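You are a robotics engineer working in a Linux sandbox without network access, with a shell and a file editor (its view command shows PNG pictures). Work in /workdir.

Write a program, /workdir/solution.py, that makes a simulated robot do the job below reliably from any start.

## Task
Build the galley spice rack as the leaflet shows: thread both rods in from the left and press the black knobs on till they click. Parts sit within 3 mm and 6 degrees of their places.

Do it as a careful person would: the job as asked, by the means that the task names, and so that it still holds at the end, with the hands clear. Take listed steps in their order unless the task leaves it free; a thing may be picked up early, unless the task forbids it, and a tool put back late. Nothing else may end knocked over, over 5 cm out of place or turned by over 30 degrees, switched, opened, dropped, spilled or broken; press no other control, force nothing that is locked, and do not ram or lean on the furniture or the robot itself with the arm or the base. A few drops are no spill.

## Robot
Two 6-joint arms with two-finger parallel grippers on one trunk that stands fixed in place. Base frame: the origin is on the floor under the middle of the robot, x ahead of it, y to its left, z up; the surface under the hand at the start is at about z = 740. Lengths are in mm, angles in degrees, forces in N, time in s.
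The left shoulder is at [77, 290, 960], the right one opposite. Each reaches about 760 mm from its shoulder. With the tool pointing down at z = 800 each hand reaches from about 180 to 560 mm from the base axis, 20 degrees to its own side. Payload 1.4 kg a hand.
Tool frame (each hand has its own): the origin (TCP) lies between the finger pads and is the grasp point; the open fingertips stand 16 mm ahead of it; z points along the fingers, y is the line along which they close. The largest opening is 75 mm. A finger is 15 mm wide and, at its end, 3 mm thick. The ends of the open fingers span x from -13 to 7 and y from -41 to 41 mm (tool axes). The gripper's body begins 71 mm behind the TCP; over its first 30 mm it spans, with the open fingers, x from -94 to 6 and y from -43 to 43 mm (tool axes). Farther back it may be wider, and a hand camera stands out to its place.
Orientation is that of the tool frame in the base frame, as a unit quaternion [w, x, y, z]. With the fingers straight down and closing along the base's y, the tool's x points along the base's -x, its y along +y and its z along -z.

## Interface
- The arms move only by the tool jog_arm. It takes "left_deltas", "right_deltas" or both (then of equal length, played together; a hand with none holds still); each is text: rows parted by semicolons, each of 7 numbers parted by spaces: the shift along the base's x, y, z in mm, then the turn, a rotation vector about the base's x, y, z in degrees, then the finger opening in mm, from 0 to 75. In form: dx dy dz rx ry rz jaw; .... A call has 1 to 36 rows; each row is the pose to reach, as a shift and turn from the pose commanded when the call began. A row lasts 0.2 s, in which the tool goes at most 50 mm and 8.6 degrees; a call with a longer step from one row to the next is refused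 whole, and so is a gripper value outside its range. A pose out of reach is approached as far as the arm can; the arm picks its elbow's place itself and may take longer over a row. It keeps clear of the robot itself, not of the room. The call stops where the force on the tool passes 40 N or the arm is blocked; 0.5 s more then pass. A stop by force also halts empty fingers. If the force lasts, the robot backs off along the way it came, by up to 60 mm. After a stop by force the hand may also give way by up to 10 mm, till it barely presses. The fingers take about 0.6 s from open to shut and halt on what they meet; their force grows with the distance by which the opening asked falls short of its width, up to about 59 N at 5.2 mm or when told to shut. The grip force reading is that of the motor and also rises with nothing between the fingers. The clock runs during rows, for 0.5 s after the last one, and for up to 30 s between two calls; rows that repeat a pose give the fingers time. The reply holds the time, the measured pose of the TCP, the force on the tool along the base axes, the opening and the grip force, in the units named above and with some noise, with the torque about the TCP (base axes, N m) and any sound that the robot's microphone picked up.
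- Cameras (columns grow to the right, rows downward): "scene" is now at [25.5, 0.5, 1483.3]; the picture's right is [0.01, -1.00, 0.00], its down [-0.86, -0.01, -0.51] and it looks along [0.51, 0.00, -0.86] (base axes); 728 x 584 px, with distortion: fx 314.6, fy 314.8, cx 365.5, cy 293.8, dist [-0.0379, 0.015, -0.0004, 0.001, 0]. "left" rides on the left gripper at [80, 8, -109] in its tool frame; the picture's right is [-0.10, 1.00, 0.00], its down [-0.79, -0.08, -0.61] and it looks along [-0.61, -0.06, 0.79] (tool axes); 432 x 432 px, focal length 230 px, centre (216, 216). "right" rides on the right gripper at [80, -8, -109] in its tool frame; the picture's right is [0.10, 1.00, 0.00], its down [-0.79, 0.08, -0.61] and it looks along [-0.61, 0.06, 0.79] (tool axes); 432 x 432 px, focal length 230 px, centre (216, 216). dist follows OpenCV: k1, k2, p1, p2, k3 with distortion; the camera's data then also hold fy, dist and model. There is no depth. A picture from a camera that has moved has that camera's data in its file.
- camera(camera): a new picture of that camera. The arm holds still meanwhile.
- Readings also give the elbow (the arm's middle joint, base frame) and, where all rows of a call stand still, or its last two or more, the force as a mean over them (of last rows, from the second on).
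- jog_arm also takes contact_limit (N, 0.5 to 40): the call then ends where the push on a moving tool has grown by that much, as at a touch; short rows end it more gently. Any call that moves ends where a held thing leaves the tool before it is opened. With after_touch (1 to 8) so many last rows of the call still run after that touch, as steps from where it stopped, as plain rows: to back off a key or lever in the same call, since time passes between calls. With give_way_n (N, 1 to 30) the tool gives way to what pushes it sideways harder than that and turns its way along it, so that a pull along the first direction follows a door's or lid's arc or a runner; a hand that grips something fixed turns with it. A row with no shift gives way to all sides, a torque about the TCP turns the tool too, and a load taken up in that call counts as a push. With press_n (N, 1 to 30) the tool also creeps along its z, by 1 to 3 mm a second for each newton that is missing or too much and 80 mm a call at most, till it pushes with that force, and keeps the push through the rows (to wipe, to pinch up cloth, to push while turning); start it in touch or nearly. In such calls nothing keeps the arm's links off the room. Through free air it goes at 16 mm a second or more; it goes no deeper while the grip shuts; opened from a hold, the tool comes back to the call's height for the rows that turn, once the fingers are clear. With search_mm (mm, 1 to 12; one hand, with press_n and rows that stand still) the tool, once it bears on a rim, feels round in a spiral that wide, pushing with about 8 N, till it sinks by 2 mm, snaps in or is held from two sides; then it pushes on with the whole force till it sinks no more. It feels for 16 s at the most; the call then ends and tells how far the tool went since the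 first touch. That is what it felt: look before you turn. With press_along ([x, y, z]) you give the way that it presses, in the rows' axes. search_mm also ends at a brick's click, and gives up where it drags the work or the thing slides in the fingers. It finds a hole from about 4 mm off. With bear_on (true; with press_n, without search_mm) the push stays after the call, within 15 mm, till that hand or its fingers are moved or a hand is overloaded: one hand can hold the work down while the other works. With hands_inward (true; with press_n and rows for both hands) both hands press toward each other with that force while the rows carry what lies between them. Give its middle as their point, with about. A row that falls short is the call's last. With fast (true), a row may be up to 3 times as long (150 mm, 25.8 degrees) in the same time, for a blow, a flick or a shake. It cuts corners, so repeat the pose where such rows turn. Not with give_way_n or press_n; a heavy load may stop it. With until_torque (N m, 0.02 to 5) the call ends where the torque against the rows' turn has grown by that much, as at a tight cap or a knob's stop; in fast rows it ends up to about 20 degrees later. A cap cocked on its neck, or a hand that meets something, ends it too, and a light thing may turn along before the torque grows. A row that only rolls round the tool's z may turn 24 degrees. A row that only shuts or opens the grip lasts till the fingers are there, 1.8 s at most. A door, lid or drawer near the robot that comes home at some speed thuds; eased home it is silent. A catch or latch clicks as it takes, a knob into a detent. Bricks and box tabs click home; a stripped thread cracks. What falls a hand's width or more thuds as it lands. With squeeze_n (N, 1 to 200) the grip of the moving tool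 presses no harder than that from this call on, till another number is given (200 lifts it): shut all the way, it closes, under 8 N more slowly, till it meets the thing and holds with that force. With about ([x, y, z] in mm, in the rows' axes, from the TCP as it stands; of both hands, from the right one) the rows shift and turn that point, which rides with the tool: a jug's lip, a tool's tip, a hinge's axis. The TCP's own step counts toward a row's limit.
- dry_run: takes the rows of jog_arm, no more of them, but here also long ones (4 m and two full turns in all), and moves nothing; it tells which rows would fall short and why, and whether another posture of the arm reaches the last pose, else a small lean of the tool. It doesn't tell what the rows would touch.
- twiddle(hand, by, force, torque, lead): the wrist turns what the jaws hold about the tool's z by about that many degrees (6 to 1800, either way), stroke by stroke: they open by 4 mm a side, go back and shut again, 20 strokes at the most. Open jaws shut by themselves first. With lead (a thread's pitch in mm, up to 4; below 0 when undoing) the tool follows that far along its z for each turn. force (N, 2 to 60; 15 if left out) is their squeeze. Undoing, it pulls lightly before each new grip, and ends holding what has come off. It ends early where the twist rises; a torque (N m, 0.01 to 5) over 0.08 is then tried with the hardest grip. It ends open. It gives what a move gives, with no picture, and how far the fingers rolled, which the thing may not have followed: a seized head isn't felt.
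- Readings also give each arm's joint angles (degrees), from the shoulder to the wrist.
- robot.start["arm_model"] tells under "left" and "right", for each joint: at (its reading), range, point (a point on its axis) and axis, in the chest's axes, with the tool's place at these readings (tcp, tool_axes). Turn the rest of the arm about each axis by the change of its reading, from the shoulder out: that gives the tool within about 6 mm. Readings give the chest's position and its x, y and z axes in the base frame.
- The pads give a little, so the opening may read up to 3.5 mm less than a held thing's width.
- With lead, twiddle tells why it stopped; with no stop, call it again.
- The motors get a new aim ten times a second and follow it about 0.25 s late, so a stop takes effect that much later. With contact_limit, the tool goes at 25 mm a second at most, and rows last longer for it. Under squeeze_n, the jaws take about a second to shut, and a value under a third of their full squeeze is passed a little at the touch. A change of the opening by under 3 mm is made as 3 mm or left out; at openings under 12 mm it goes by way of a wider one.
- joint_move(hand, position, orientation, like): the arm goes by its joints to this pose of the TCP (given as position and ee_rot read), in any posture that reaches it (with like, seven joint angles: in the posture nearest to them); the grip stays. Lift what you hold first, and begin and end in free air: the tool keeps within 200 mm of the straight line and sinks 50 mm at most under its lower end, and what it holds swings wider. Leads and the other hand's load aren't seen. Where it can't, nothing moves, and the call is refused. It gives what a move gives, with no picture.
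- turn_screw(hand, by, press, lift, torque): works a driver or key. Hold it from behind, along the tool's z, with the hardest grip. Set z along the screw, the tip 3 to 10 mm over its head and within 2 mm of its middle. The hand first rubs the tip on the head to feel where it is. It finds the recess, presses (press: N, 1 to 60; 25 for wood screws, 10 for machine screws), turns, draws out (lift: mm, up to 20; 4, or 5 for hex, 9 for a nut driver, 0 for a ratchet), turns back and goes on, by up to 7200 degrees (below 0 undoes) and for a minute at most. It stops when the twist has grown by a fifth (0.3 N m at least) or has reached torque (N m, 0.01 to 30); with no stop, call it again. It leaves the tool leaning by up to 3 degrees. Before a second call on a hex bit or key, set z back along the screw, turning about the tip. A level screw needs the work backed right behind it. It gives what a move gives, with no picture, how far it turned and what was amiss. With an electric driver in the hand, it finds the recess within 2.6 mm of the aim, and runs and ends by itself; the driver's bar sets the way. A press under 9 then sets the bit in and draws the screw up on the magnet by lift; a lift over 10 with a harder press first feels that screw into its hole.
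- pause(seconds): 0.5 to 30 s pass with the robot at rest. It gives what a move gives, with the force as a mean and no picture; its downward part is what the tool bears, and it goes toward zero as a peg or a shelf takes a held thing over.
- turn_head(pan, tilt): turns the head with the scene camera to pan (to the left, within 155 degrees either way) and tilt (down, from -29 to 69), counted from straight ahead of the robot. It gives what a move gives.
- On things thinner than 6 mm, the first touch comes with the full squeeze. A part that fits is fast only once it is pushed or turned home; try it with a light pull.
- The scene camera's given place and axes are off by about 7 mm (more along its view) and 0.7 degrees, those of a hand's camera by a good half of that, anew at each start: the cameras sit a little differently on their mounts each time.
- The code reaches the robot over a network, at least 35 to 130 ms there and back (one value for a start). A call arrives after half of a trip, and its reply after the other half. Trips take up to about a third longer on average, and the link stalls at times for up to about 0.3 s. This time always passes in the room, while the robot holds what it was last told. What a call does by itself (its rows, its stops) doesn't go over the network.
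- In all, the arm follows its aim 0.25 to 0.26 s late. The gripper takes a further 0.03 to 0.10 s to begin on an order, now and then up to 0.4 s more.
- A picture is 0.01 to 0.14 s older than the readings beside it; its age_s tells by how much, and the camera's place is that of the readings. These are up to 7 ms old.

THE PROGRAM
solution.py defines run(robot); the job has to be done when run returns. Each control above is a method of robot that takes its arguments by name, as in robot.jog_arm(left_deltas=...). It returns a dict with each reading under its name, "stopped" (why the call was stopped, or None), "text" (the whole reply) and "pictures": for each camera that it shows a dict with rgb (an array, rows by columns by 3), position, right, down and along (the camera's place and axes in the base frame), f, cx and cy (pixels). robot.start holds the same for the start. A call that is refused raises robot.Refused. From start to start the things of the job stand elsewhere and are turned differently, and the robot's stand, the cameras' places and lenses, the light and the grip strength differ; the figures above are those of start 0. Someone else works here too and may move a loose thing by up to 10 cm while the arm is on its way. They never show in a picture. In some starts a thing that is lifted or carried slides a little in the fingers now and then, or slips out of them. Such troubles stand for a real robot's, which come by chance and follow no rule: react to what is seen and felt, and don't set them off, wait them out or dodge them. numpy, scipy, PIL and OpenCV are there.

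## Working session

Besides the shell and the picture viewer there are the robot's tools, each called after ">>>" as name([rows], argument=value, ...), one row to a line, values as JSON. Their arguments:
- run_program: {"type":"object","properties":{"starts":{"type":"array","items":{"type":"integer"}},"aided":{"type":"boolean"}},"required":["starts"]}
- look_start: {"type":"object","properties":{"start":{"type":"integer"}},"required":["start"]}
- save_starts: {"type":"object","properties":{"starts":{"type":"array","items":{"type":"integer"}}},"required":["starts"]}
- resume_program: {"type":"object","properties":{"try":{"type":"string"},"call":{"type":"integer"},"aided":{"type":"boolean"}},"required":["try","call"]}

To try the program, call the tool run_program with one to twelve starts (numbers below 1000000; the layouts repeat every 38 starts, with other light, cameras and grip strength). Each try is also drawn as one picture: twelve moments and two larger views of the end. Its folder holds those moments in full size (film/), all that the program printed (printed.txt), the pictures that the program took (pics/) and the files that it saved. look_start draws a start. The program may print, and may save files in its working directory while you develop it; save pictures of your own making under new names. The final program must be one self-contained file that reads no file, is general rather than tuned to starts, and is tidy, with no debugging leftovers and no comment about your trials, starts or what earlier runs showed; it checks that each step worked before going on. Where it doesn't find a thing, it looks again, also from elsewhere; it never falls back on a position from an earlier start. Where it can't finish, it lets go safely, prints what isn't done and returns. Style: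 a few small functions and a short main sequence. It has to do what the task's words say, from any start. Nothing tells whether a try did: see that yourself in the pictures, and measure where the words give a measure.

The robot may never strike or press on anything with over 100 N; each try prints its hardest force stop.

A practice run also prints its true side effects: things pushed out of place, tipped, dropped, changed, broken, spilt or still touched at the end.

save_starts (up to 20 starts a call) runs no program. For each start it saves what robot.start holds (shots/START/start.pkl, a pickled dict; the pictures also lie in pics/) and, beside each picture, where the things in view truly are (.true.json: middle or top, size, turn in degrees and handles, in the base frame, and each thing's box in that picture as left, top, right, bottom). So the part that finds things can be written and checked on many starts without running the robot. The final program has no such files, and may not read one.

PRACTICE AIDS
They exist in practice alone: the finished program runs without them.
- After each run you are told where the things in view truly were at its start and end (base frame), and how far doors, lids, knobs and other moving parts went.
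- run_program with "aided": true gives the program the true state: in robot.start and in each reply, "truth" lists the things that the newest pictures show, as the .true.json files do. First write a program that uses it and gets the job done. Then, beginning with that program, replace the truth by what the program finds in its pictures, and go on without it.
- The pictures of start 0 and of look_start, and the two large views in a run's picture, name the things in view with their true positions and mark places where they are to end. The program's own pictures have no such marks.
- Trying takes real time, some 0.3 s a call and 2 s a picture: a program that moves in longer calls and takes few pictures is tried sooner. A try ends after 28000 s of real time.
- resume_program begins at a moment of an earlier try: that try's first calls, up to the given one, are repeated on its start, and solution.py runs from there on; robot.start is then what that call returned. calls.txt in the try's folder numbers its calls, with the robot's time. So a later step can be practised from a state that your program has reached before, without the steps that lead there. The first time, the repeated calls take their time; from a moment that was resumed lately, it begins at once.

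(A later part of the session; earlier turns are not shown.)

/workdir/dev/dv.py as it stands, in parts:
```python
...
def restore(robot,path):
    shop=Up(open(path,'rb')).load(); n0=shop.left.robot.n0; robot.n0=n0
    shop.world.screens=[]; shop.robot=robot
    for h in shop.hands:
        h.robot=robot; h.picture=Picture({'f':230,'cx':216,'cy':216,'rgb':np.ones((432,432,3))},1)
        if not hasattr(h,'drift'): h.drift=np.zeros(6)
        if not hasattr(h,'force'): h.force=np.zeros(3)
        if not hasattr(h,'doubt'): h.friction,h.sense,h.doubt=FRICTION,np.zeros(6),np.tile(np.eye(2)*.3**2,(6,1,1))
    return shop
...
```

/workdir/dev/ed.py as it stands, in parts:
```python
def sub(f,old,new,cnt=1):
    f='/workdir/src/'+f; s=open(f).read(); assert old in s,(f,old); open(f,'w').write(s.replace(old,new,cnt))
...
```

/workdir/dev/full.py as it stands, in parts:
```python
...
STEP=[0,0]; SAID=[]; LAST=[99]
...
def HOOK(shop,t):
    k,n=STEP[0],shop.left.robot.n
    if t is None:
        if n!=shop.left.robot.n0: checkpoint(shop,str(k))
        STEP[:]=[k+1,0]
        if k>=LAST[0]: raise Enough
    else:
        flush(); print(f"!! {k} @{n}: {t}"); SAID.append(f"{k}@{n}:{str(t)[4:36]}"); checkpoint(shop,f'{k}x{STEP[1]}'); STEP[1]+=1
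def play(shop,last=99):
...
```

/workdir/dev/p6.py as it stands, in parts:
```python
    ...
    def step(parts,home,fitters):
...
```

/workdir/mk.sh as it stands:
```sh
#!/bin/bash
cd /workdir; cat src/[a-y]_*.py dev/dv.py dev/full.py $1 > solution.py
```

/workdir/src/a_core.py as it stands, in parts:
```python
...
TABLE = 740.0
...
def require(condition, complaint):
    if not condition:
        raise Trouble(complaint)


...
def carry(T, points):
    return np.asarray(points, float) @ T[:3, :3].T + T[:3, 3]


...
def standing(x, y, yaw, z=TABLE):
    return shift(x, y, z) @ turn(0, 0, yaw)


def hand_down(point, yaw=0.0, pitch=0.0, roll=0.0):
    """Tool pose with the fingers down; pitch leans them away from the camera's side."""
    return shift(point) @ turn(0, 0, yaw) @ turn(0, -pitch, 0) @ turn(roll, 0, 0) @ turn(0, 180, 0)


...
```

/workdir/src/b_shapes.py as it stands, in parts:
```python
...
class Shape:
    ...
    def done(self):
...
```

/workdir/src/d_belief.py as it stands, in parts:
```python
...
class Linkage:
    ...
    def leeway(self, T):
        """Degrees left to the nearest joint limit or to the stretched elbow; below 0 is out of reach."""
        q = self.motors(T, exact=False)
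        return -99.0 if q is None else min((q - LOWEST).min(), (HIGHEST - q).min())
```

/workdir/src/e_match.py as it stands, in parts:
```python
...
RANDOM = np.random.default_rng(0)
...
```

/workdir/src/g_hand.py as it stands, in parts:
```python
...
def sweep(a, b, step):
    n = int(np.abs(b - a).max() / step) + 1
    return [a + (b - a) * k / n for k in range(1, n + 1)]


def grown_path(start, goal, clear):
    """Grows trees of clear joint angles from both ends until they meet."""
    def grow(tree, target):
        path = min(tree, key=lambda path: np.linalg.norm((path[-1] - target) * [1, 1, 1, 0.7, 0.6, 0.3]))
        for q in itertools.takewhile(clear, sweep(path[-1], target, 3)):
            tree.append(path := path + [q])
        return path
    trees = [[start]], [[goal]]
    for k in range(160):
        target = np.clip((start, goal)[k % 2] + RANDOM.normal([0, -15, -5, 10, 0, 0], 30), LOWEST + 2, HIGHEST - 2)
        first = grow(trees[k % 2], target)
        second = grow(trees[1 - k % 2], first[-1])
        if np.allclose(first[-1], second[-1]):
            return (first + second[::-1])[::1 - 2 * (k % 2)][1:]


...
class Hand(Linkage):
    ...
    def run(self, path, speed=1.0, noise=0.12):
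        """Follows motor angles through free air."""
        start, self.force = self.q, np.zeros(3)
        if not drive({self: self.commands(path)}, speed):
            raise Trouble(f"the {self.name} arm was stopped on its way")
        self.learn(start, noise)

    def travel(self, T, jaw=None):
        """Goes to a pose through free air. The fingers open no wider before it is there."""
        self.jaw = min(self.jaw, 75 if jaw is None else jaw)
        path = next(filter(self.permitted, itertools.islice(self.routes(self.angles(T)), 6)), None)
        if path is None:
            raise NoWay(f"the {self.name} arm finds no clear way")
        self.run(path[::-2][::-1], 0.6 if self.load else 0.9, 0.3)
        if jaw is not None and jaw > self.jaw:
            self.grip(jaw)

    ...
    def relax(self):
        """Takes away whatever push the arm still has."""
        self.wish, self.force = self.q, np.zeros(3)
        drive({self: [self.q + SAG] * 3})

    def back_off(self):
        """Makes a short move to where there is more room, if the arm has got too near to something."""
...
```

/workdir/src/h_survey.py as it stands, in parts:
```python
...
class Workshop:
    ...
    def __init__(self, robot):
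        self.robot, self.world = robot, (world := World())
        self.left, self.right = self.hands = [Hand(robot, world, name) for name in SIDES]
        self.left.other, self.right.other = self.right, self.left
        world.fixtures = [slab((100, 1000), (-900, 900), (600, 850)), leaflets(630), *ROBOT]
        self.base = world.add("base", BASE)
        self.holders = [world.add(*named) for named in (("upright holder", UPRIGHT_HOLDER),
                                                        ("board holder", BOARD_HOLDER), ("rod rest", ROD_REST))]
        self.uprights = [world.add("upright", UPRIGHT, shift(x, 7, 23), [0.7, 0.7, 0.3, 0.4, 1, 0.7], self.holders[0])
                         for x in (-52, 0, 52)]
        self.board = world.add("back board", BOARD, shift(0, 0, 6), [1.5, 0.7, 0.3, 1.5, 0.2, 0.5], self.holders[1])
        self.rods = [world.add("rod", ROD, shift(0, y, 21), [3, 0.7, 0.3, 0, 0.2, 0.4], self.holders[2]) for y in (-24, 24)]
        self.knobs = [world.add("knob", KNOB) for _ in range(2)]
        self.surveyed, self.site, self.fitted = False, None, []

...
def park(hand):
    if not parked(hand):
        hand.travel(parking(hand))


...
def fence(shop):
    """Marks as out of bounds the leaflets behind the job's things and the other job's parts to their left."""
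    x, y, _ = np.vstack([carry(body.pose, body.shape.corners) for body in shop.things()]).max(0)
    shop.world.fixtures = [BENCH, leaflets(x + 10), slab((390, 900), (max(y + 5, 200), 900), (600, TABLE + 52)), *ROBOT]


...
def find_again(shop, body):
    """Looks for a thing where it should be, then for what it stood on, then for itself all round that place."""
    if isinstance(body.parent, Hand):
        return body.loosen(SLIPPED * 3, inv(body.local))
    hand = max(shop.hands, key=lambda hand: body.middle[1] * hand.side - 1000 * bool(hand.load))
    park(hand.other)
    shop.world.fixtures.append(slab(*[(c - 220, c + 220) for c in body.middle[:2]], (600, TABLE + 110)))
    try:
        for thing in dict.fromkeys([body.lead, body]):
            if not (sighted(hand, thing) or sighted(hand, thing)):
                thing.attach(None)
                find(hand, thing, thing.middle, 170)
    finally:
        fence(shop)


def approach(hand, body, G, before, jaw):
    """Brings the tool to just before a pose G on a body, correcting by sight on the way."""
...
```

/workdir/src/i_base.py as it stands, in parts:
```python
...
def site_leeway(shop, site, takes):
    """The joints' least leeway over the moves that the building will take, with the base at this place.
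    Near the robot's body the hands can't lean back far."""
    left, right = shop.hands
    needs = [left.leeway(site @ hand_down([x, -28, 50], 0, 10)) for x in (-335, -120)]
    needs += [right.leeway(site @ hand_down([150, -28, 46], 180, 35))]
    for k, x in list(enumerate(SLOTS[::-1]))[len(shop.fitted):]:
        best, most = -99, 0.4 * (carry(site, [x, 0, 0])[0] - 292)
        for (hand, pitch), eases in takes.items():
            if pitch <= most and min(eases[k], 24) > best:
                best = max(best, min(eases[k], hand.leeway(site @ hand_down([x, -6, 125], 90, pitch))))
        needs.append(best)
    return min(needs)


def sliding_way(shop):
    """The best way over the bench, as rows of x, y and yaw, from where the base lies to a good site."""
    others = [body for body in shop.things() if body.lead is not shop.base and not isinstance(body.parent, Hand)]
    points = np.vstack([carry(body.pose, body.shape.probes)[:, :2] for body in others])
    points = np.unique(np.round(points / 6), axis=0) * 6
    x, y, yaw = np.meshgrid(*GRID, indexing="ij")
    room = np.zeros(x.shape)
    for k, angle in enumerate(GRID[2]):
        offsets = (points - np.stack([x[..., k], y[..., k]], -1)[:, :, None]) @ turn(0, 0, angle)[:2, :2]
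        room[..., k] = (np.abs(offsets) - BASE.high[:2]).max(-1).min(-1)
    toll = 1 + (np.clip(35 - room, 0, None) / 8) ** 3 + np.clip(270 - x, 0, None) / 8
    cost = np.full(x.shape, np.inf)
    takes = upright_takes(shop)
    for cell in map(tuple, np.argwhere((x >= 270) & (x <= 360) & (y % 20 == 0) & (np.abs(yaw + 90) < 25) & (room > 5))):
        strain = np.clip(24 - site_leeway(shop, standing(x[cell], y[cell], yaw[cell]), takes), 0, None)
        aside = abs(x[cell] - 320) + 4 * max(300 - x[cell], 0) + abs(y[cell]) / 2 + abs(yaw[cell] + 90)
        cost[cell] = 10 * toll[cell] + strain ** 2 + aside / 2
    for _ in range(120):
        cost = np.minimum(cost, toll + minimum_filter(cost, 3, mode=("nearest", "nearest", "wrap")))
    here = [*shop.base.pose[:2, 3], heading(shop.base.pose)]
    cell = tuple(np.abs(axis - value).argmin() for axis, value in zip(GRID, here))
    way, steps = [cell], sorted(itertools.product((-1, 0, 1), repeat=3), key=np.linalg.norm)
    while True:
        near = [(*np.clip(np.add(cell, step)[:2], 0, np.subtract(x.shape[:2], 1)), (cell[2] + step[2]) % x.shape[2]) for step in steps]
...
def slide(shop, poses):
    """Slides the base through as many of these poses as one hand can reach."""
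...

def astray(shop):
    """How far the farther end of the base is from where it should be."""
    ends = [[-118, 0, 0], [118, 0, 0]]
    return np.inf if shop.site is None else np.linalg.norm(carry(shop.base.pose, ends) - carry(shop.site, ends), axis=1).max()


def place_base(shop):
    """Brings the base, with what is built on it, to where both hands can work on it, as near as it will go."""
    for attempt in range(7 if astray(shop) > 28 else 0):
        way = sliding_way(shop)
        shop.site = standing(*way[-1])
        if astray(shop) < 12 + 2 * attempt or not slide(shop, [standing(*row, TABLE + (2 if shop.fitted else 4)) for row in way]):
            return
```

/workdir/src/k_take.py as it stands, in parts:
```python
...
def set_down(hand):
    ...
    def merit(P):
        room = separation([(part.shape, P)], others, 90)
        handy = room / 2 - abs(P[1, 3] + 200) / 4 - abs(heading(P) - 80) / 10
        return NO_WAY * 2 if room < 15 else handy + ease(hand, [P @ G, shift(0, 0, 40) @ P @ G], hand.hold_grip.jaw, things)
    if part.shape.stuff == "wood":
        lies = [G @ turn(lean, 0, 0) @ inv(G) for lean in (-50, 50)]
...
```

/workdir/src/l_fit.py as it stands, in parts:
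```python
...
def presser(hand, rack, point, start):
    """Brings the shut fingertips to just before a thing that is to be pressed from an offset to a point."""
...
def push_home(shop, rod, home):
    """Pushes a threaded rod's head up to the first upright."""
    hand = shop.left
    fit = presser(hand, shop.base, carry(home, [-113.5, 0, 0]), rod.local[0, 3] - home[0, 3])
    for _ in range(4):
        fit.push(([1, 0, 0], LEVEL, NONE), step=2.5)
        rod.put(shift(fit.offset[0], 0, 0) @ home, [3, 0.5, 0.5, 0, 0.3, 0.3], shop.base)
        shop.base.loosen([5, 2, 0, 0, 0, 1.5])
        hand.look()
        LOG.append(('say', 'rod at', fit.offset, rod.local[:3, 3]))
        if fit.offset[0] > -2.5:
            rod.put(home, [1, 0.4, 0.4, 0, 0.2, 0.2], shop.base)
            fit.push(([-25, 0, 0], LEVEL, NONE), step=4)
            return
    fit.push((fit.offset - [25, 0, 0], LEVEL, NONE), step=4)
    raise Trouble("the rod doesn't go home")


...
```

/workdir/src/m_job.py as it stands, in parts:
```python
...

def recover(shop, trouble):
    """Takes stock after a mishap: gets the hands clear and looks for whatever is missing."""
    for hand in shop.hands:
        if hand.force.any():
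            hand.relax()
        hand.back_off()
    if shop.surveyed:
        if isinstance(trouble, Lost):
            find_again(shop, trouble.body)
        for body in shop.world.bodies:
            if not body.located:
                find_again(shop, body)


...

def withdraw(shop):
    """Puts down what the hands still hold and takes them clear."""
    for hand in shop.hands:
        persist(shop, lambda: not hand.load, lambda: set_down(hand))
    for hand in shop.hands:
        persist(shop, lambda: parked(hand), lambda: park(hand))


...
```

```bash
cd /workdir && cp -r src old/src_ctx9a && cat dev/ed.py && python - <<'E'
exec(open('dev/ed.py').read())
sub('src/g_hand.py','''        self.run(path[::-2][::-1], 0.6 if self.load else 0.9, 0.3)
''','''        self.run(path[::-2][::-1], 0.6 if self.load else 0.9, 0.3)
        self.drift = np.zeros(6)
''')
sub('src/g_hand.py','''def grown_path(start, goal, clear):''','''def shortened(path, clear):
    """Cuts off a path's detours."""
    for _ in range(40):
        i, j = sorted(RANDOM.choice(len(path), 2, replace=False))
        cut = sweep(path[i], path[j], 3)
        if len(cut) < j - i and all(map(clear, cut)):
            path = path[:i + 1] + cut + path[j + 1:]
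    return path


def grown_path(start, goal, clear):''')
sub('src/g_hand.py','''            return (first + second[::-1])[::1 - 2 * (k % 2)][1:]''','''            return shortened((first + second[::-1])[::1 - 2 * (k % 2)], clear)[1:]''')
sub('src/h_survey.py','''self.surveyed, self.site, self.fitted = False, None, []''','''self.surveyed, self.site, self.bad_sites, self.fitted = False, None, [], []''')
sub('src/i_base.py','''    needs += [right.leeway(site @ hand_down([150, -28, 46], 180, 35))]
''','''    needs += [right.leeway(site @ hand_down([150, -28, 46], 180, 35))]
    needs += [0.6 * (carry(site, [x, -28, 0])[0] - 215) for x in (-335, 220)]
''')
sub('src/i_base.py','''        strain = np.clip(24 - site_leeway(shop, standing(x[cell], y[cell], yaw[cell]), takes), 0, None)
''','''        site = standing(x[cell], y[cell], yaw[cell])
        strain = max(24 - site_leeway(shop, site, takes), 0) + 25 * sum(astray(site, bad) < 40 for bad in shop.bad_sites)
''')
cut('src/i_base.py','def astray(shop):','def place_base(shop):','')
sub('src/i_base.py','''def sliding_way(shop):''','''def astray(pose, site):
    """How far the farther end of the base is from where it would be at a site."""
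    ends = [[-118, 0, 0], [118, 0, 0]]
    return np.inf if site is None else np.linalg.norm(carry(pose, ends) - carry(site, ends), axis=1).max()


def sliding_way(shop):''')
sub('src/i_base.py','range(7 if astray(shop) > 28 else 0)','range(7 if astray(shop.base.pose, shop.site) > 28 else 0)')
sub('src/i_base.py','''        if astray(shop) < 12 + 2 * attempt or not slide(shop, [standing(*row, TABLE + (2 if shop.fitted else 4)) for row in way]):''','''        poses = [standing(*row, TABLE + (2 if shop.fitted else 4)) for row in way]
        if astray(shop.base.pose, shop.site) < 12 + 2 * attempt or not slide(shop, poses):''')
sub('src/k_take.py','''hand.hold_grip.jaw, things)
    if part''','''hand.hold_grip.jaw, things, 8)
    if part''')
sub('src/l_fit.py','''    hand = shop.left
    fit = presser(''','''    hand = shop.left
    place_base(shop)
    fit = presser(''')
cut('src/m_job.py','def recover(shop, trouble):','def withdraw(shop):','''def recover(shop, troubles):
    """Takes stock after a mishap: gets the hands clear and looks for whatever is missing.
    If an arm finds no way again and again, the rack is to go to another site."""
    trouble = troubles[-1]
    for hand in shop.hands:
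        if hand.force.any():
            hand.relax()
        hand.back_off()
    if shop.surveyed:
        if isinstance(trouble, Lost):
            find_again(shop, trouble.body)
        for body in shop.world.bodies:
            if not body.located:
                find_again(shop, body)
    if isinstance(trouble, NoWay):
        for hand in sorted(shop.hands, key=lambda hand: bool(hand.load)):
            with contextlib.suppress(NoWay):
                park(hand)
        if sum(isinstance(earlier, NoWay) for earlier in troubles) % 3 == 0:
            shop.bad_sites.append(shop.base.pose)
            shop.site = None


def persist(shop, done, step):
    """Tries a step until it is done. Gives the last trouble if it never is."""
    troubles = []
    while len(troubles) < 14:
        try:
            if troubles:
                recover(shop, troubles)
            if not done():
                step()
            return require(done(), "the step did not work out")
        except (Trouble, shop.robot.Refused) as error:
            troubles.append(error)
            HOOK(shop, error)
    return troubles[-1]


''')
sub('src/h_survey.py','''    finally:
        fence(shop)
''','''    finally:
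        fence(shop)
    if hand.other.load:
        park(hand)
''')
sub('dev/dv.py','''    shop.world.screens=[]; shop.robot=robot
''','''    shop.world.screens=[]; shop.robot=robot
    if not hasattr(shop,'bad_sites'): shop.bad_sites=[]
''')
sub('dev/full.py','''SAID.append(f"{k}@{n}:{str(t)[4:36]}")''','''SAID.append(f"{k}@{n}:{str(t)[4:30]}" if STEP[1]<4 else '+')''')
E
./mk.sh dev/e19.py; cat dev/p6.py
```

```text
def sub(f,old,new,cnt=1):
    f='/workdir/src/'+f; s=open(f).read(); assert old in s,(f,old); open(f,'w').write(s.replace(old,new,cnt))
def cut(f,a,b,new):
    f='/workdir/src/'+f; s=open(f).read(); i=s.index(a); j=s.index(b,i) if b else len(s); open(f,'w').write(s[:i]+new+s[j:])
# offline feasibility of every step with the site that sliding_way chooses
exec(open('/workdir/dev/fake.py').read())
def desc(sc,hand,g): return f'{hand.name[0]}{sc:.0f}'
for n in map(int,sys.argv[1:]):
    shop=fake(n); t=time.process_time(); w=sliding_way(shop); shop.base.local=standing(*w[-1]); out=[f'{w[-1].round(0)} {time.process_time()-t:.0f}s']
    def step(parts,home,fitters):
        parts=[p for p in parts if p not in shop.fitted]; H=shop.base.pose@home
        (sc,hand,g),part=max(((best_way(shop,p,H,fitters),p) for p in parts),key=lambda c:c[0][0])
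        s=desc(sc,hand,g)
        part.put(inv(g.pose),np.zeros(6),hand); hand.load=part
        if hand not in fitters or best_fit(hand,part.shape,g.pose,H,hand.obstacles())[0]<0 or not g.fits:
            if part.shape is KNOB: s+='*relay'
            else:
                T,gg=meeting(hand,H); s+='*NOMEET' if T is None else '*'
        hand.load=None; part.put(home,np.zeros(6),shop.base); shop.fitted.append(part); out.append(s)
    for x in SLOTS[::-1]: step(shop.uprights,shift(x,.7,18),shop.hands)
    out.append('B'); step([shop.board],shift(0,28,18),shop.hands); out.append('R')
    for z in (46,78): step(shop.rods,shift(4,-28,z),[shop.left])
    out.append('K')
    for z in (46,78):
        try: G=pressing_pose(shop.left,shop.base,[-109.5,-28,z],0); out.append(f'p{softness(shop.left,shop.base.pose@G,shop.base):.1f}')
        except NoWay: out.append('NOPRESS')
        step(shop.knobs,standing(116,-28,180,z),[shop.right])
    print(n,' '.join(out),flush=True)Traceback (most recent call last):
  File "<stdin>", line 2, in <module>
  File "<string>", line 2, in sub
FileNotFoundError: [Errno 2] No such file or directory: '/workdir/src/src/g_hand.py'
```

```bash
cd /workdir && cat > dev/ed.py <<'E'
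def _p(f): return '/workdir/'+(f if '/' in f else 'src/'+f)
def sub(f,old,new,cnt=1):
    f=_p(f); s=open(f).read(); assert old in s,(f,old); open(f,'w').write(s.replace(old,new,cnt))
def cut(f,a,b,new):
    f=_p(f); s=open(f).read(); i=s.index(a); j=s.index(b,i) if b else len(s); open(f,'w').write(s[:i]+new+s[j:])
E
python - <<'E'
exec(open('dev/ed.py').read())
sub('src/g_hand.py','''        self.run(path[::-2][::-1], 0.6 if self.load else 0.9, 0.3)
''','''        self.run(path[::-2][::-1], 0.6 if self.load else 0.9, 0.3)
        self.drift = np.zeros(6)
''')
sub('src/g_hand.py','''def grown_path(start, goal, clear):''','''def shortened(path, clear):
    """Cuts off a path's detours."""
    for _ in range(40):
        i, j = sorted(RANDOM.choice(len(path), 2, replace=False))
        cut = sweep(path[i], path[j], 3)
        if len(cut) < j - i and all(map(clear, cut)):
            path = path[:i + 1] + cut + path[j + 1:]
    return path


def grown_path(start, goal, clear):''')
sub('src/g_hand.py','''            return (first + second[::-1])[::1 - 2 * (k % 2)][1:]''','''            return shortened((first + second[::-1])[::1 - 2 * (k % 2)], clear)[1:]''')
sub('src/h_survey.py','''self.surveyed, self.site, self.fitted = False, None, []''','''self.surveyed, self.site, self.bad_sites, self.fitted = False, None, [], []''')
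sub('src/i_base.py','''    needs += [right.leeway(site @ hand_down([150, -28, 46], 180, 35))]
''','''    needs += [right.leeway(site @ hand_down([150, -28, 46], 180, 35))]
    needs += [0.6 * (carry(site, [x, -28, 0])[0] - 215) for x in (-335, 220)]
''')
sub('src/i_base.py','''        strain = np.clip(24 - site_leeway(shop, standing(x[cell], y[cell], yaw[cell]), takes), 0, None)
''','''        site = standing(x[cell], y[cell], yaw[cell])
        strain = max(24 - site_leeway(shop, site, takes), 0) + 25 * sum(astray(site, bad) < 40 for bad in shop.bad_sites)
''')
cut('src/i_base.py','def astray(shop):','def place_base(shop):','')
sub('src/i_base.py','''def sliding_way(shop):''','''def astray(pose, site):
    """How far the farther end of the base is from where it would be at a site."""
    ends = [[-118, 0, 0], [118, 0, 0]]
    return np.inf if site is None else np.linalg.norm(carry(pose, ends) - carry(site, ends), axis=1).max()


def sliding_way(shop):''')
sub('src/i_base.py','range(7 if astray(shop) > 28 else 0)','range(7 if astray(shop.base.pose, shop.site) > 28 else 0)')
sub('src/i_base.py','''        if astray(shop) < 12 + 2 * attempt or not slide(shop, [standing(*row, TABLE + (2 if shop.fitted else 4)) for row in way]):''','''        poses = [standing(*row, TABLE + (2 if shop.fitted else 4)) for row in way]
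        if astray(shop.base.pose, shop.site) < 12 + 2 * attempt or not slide(shop, poses):''')
sub('src/k_take.py','''hand.hold_grip.jaw, things)
    if part''','''hand.hold_grip.jaw, things, 8)
    if part''')
sub('src/l_fit.py','''    hand = shop.left
    fit = presser(''','''    hand = shop.left
    place_base(shop)
    fit = presser(''')
cut('src/m_job.py','def recover(shop, trouble):','def withdraw(shop):','''def recover(shop, troubles):
    """Takes stock after a mishap: gets the hands clear and looks for whatever is missing.
    If an arm finds no way again and again, the rack is to go to another site."""
    trouble = troubles[-1]
    for hand in shop.hands:
        if hand.force.any():
            hand.relax()
        hand.back_off()
    if shop.surveyed:
        if isinstance(trouble, Lost):
            find_again(shop, trouble.body)
        for body in shop.world.bodies:
            if not body.located:
                find_again(shop, body)
    if isinstance(trouble, NoWay):
        for hand in sorted(shop.hands, key=lambda hand: bool(hand.load)):
            with contextlib.suppress(NoWay):
                park(hand)
        if sum(isinstance(earlier, NoWay) for earlier in troubles) % 3 == 0:
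            shop.bad_sites.append(shop.base.pose)
            shop.site = None


def persist(shop, done, step):
    """Tries a step until it is done. Gives the last trouble if it never is."""
    troubles = []
    while len(troubles) < 14:
        try:
            if troubles:
                recover(shop, troubles)
            if not done():
                step()
            return require(done(), "the step did not work out")
        except (Trouble, shop.robot.Refused) as error:
            troubles.append(error)
            HOOK(shop, error)
    return troubles[-1]


''')
sub('src/h_survey.py','''    finally:
        fence(shop)
''','''    finally:
        fence(shop)
    if hand.other.load:
        park(hand)
''')
sub('dev/dv.py','''    shop.world.screens=[]; shop.robot=robot
''','''    shop.world.screens=[]; shop.robot=robot
    if not hasattr(shop,'bad_sites'): shop.bad_sites=[]
''')
sub('dev/full.py','''SAID.append(f"{k}@{n}:{str(t)[4:36]}")''','''SAID.append(f"{k}@{n}:{str(t)[4:30]}" if STEP[1]<4 else '+')''')
E
./mk.sh dev/e19.py; (timeout 550 python dev/p6.py 15 6 12 13 14 17 18 19 20 23 24 > /tmp/a.txt &  timeout 550 python dev/p6.py 26 27 29 30 31 32 34 35 36 37 > /tmp/b.txt; wait); cat /tmp/a.txt /tmp/b.txt; cat dev/e1[78].py | head -30
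```

```text
15 [ 360. -120. -112.] 4s r34 r34 l33 B l28 R l24 l21 K p3.7 r22 p3.3 r22
6 [ 320. -100.  -90.] 5s r27 l33 l34 B r28 R l28 r19* K p3.3 r26 p2.4 r22
12 [320.   0. -90.] 6s l33 l34 l33 B r25 R l24 l22 K p3.2 r25 p2.3 r22
13 [330. -20. -82.] 6s l33 l34 l34 B l29 R l27 l26 K p3.3 r23 p2.2 r21
14 [320.   0. -90.] 5s l34 l34 l34 B l27 R l24 l24 K p2.7 r20 p2.3 r11
17 [350.   0. 270.] 5s r33 l34 l33 B r25 R r16* r10* K p3.4 r22 p2.5 r21
18 [320.   0. 270.] 5s l33 l34 l34 B l28 R r16* r13* K p3.2 r25 p2.3 r23
19 [360. -40. -98.] 5s l31 l34 l34 B l26 R l24 l25 K p3.8 r26 p2.7 r22
20 [360. -40. -98.] 5s l31 l34 l34 B r26 R l25 l23 K p3.8 r19 p2.7 r15
23 [320.   0. -90.] 5s l34 l34 l34 B l29 R l26 l26 K p2.7 r26 p2.4 r22
24 [320.   0. -90.] 5s l33 l34 l34 B l17 R l24 l17 K p2.7 r22 p2.3 r22
26 [330. -60. -82.] 6s r28 l34 l34 B l31 R l28 l27 K p3.7 r23 p2.3 r20
27 [320.   0. -90.] 6s l33 l34 l34 B r22 R l24 l16 K p2.7 r22 p2.3 r15
29 [330.  40. -82.] 5s l34 l34 l34 B l27 R l26 l22 K p3.1 r22 p2.0 r22
30 [320.   0. 270.] 5s l33 l34 l35 B r25 R l25 l22 K p2.7 r25 p2.3 r22
31 [320.   0. -90.] 5s l33 l34 l34 B l28 R l24 l22 K p3.2 r26 p2.3 r15
32 [ 350. -140.  -98.] 5s r33 r33 l34 B r30 R r15* r11* K p4.1 r27 p3.1 r23
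34 [320.   0. -90.] 6s l33 l34 l27 B l23 R r15* r11* K p3.2 r25 p2.3 r15
35 [ 320. -100.  270.] 5s r27 l33 l34 B r30 R r17* r14* K p3.7 r27 p2.4 r-2*relay
36 [330.   0. -82.] 5s l33 l34 l33 B l23 R l27 l27 K p3.2 r25 p2.1 r22
37 [330. -20. -82.] 5s l32 l34 l34 B l31 R l28 l27 K p3.3 r27 p2.2 r22
def tr(shop):
    flush(); o=shop.left.robot.camera(camera='scene')['truth']; print('  ',[(t['name'][-4:],t['centre']) for t in o if any(k in t['name'] for k in ('end knob','guard','base')) and t['centre'][2]<800 and t['centre'][0]<330])
def main(robot):
    shop=restore(robot,'/workdir/runs/047_start0/ck_knob1.pkl'); L,R=shop.hands; LOUD[:]=[0]; z=45.3
    U=max(shop.uprights,key=lambda u:u.local[0,3])
    P=inv(shop.base.pose)@R.load.pose; home=max((shift(16,-28,z-18)@turn(0,0,180)@t for t in TWINS[KNOB]),key=lambda H:np.trace(H[:3,:3].T@P[:3,:3]))
    fit=Fitting(R,U,home,[10,0,0])
    G=inv(shop.base.pose)@L.pose; back=Fitting(L,shop.base,G,carry(inv(G),[-109.5,-28,z]))
    for k in range(6):
        shop.base.loosen([4,2,0,0,0,1]); R.look(); back.push(([0,0,0],LEVEL,[.5,0,0])); del LOG[:]
        for _ in range(3):
            fit.poise([13.5,0.4,0],within=(1.3,.5,.5)); shop.base.loosen([.5,.5,0,0,0,.2]); R.look()
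            if np.linalg.norm((fit.offset-[13.5,.4,0])/[1.3,.5,.5])<1.4: break
        LOG.append(('say','from',fit.offset,back.offset))
        back.push(([7,0,0],LEVEL,[2.3,0,0])); press([back,fit],4); LOG[:]=[l[:5] if l[0]=='say' else l for l in LOG]; tr(shop)
        ok=fit.offset[0]-back.offset[0]<6
        if k<5: press([back,fit],0); fit.push(([25,0,0],LEVEL,NONE),step=3); del LOG[:]
    for F in (5,10,13,16,19,22,25,28,31) if ok else ():
        t=press([back,fit],F)['text']; flush()
        if 'snap' in t or max(np.abs(f.offset[1:]).max() for f in (back,fit))>8 or L.reply['stopped']: break
    press([back,fit],0); tr(shop)
def main(robot):
    shop=restore(robot,'/workdir/runs/046_start0/ck_rods.pkl'); LOUD[:]=[0]; shop.fitted=[]
    play(shop,10); tr(shop)
```

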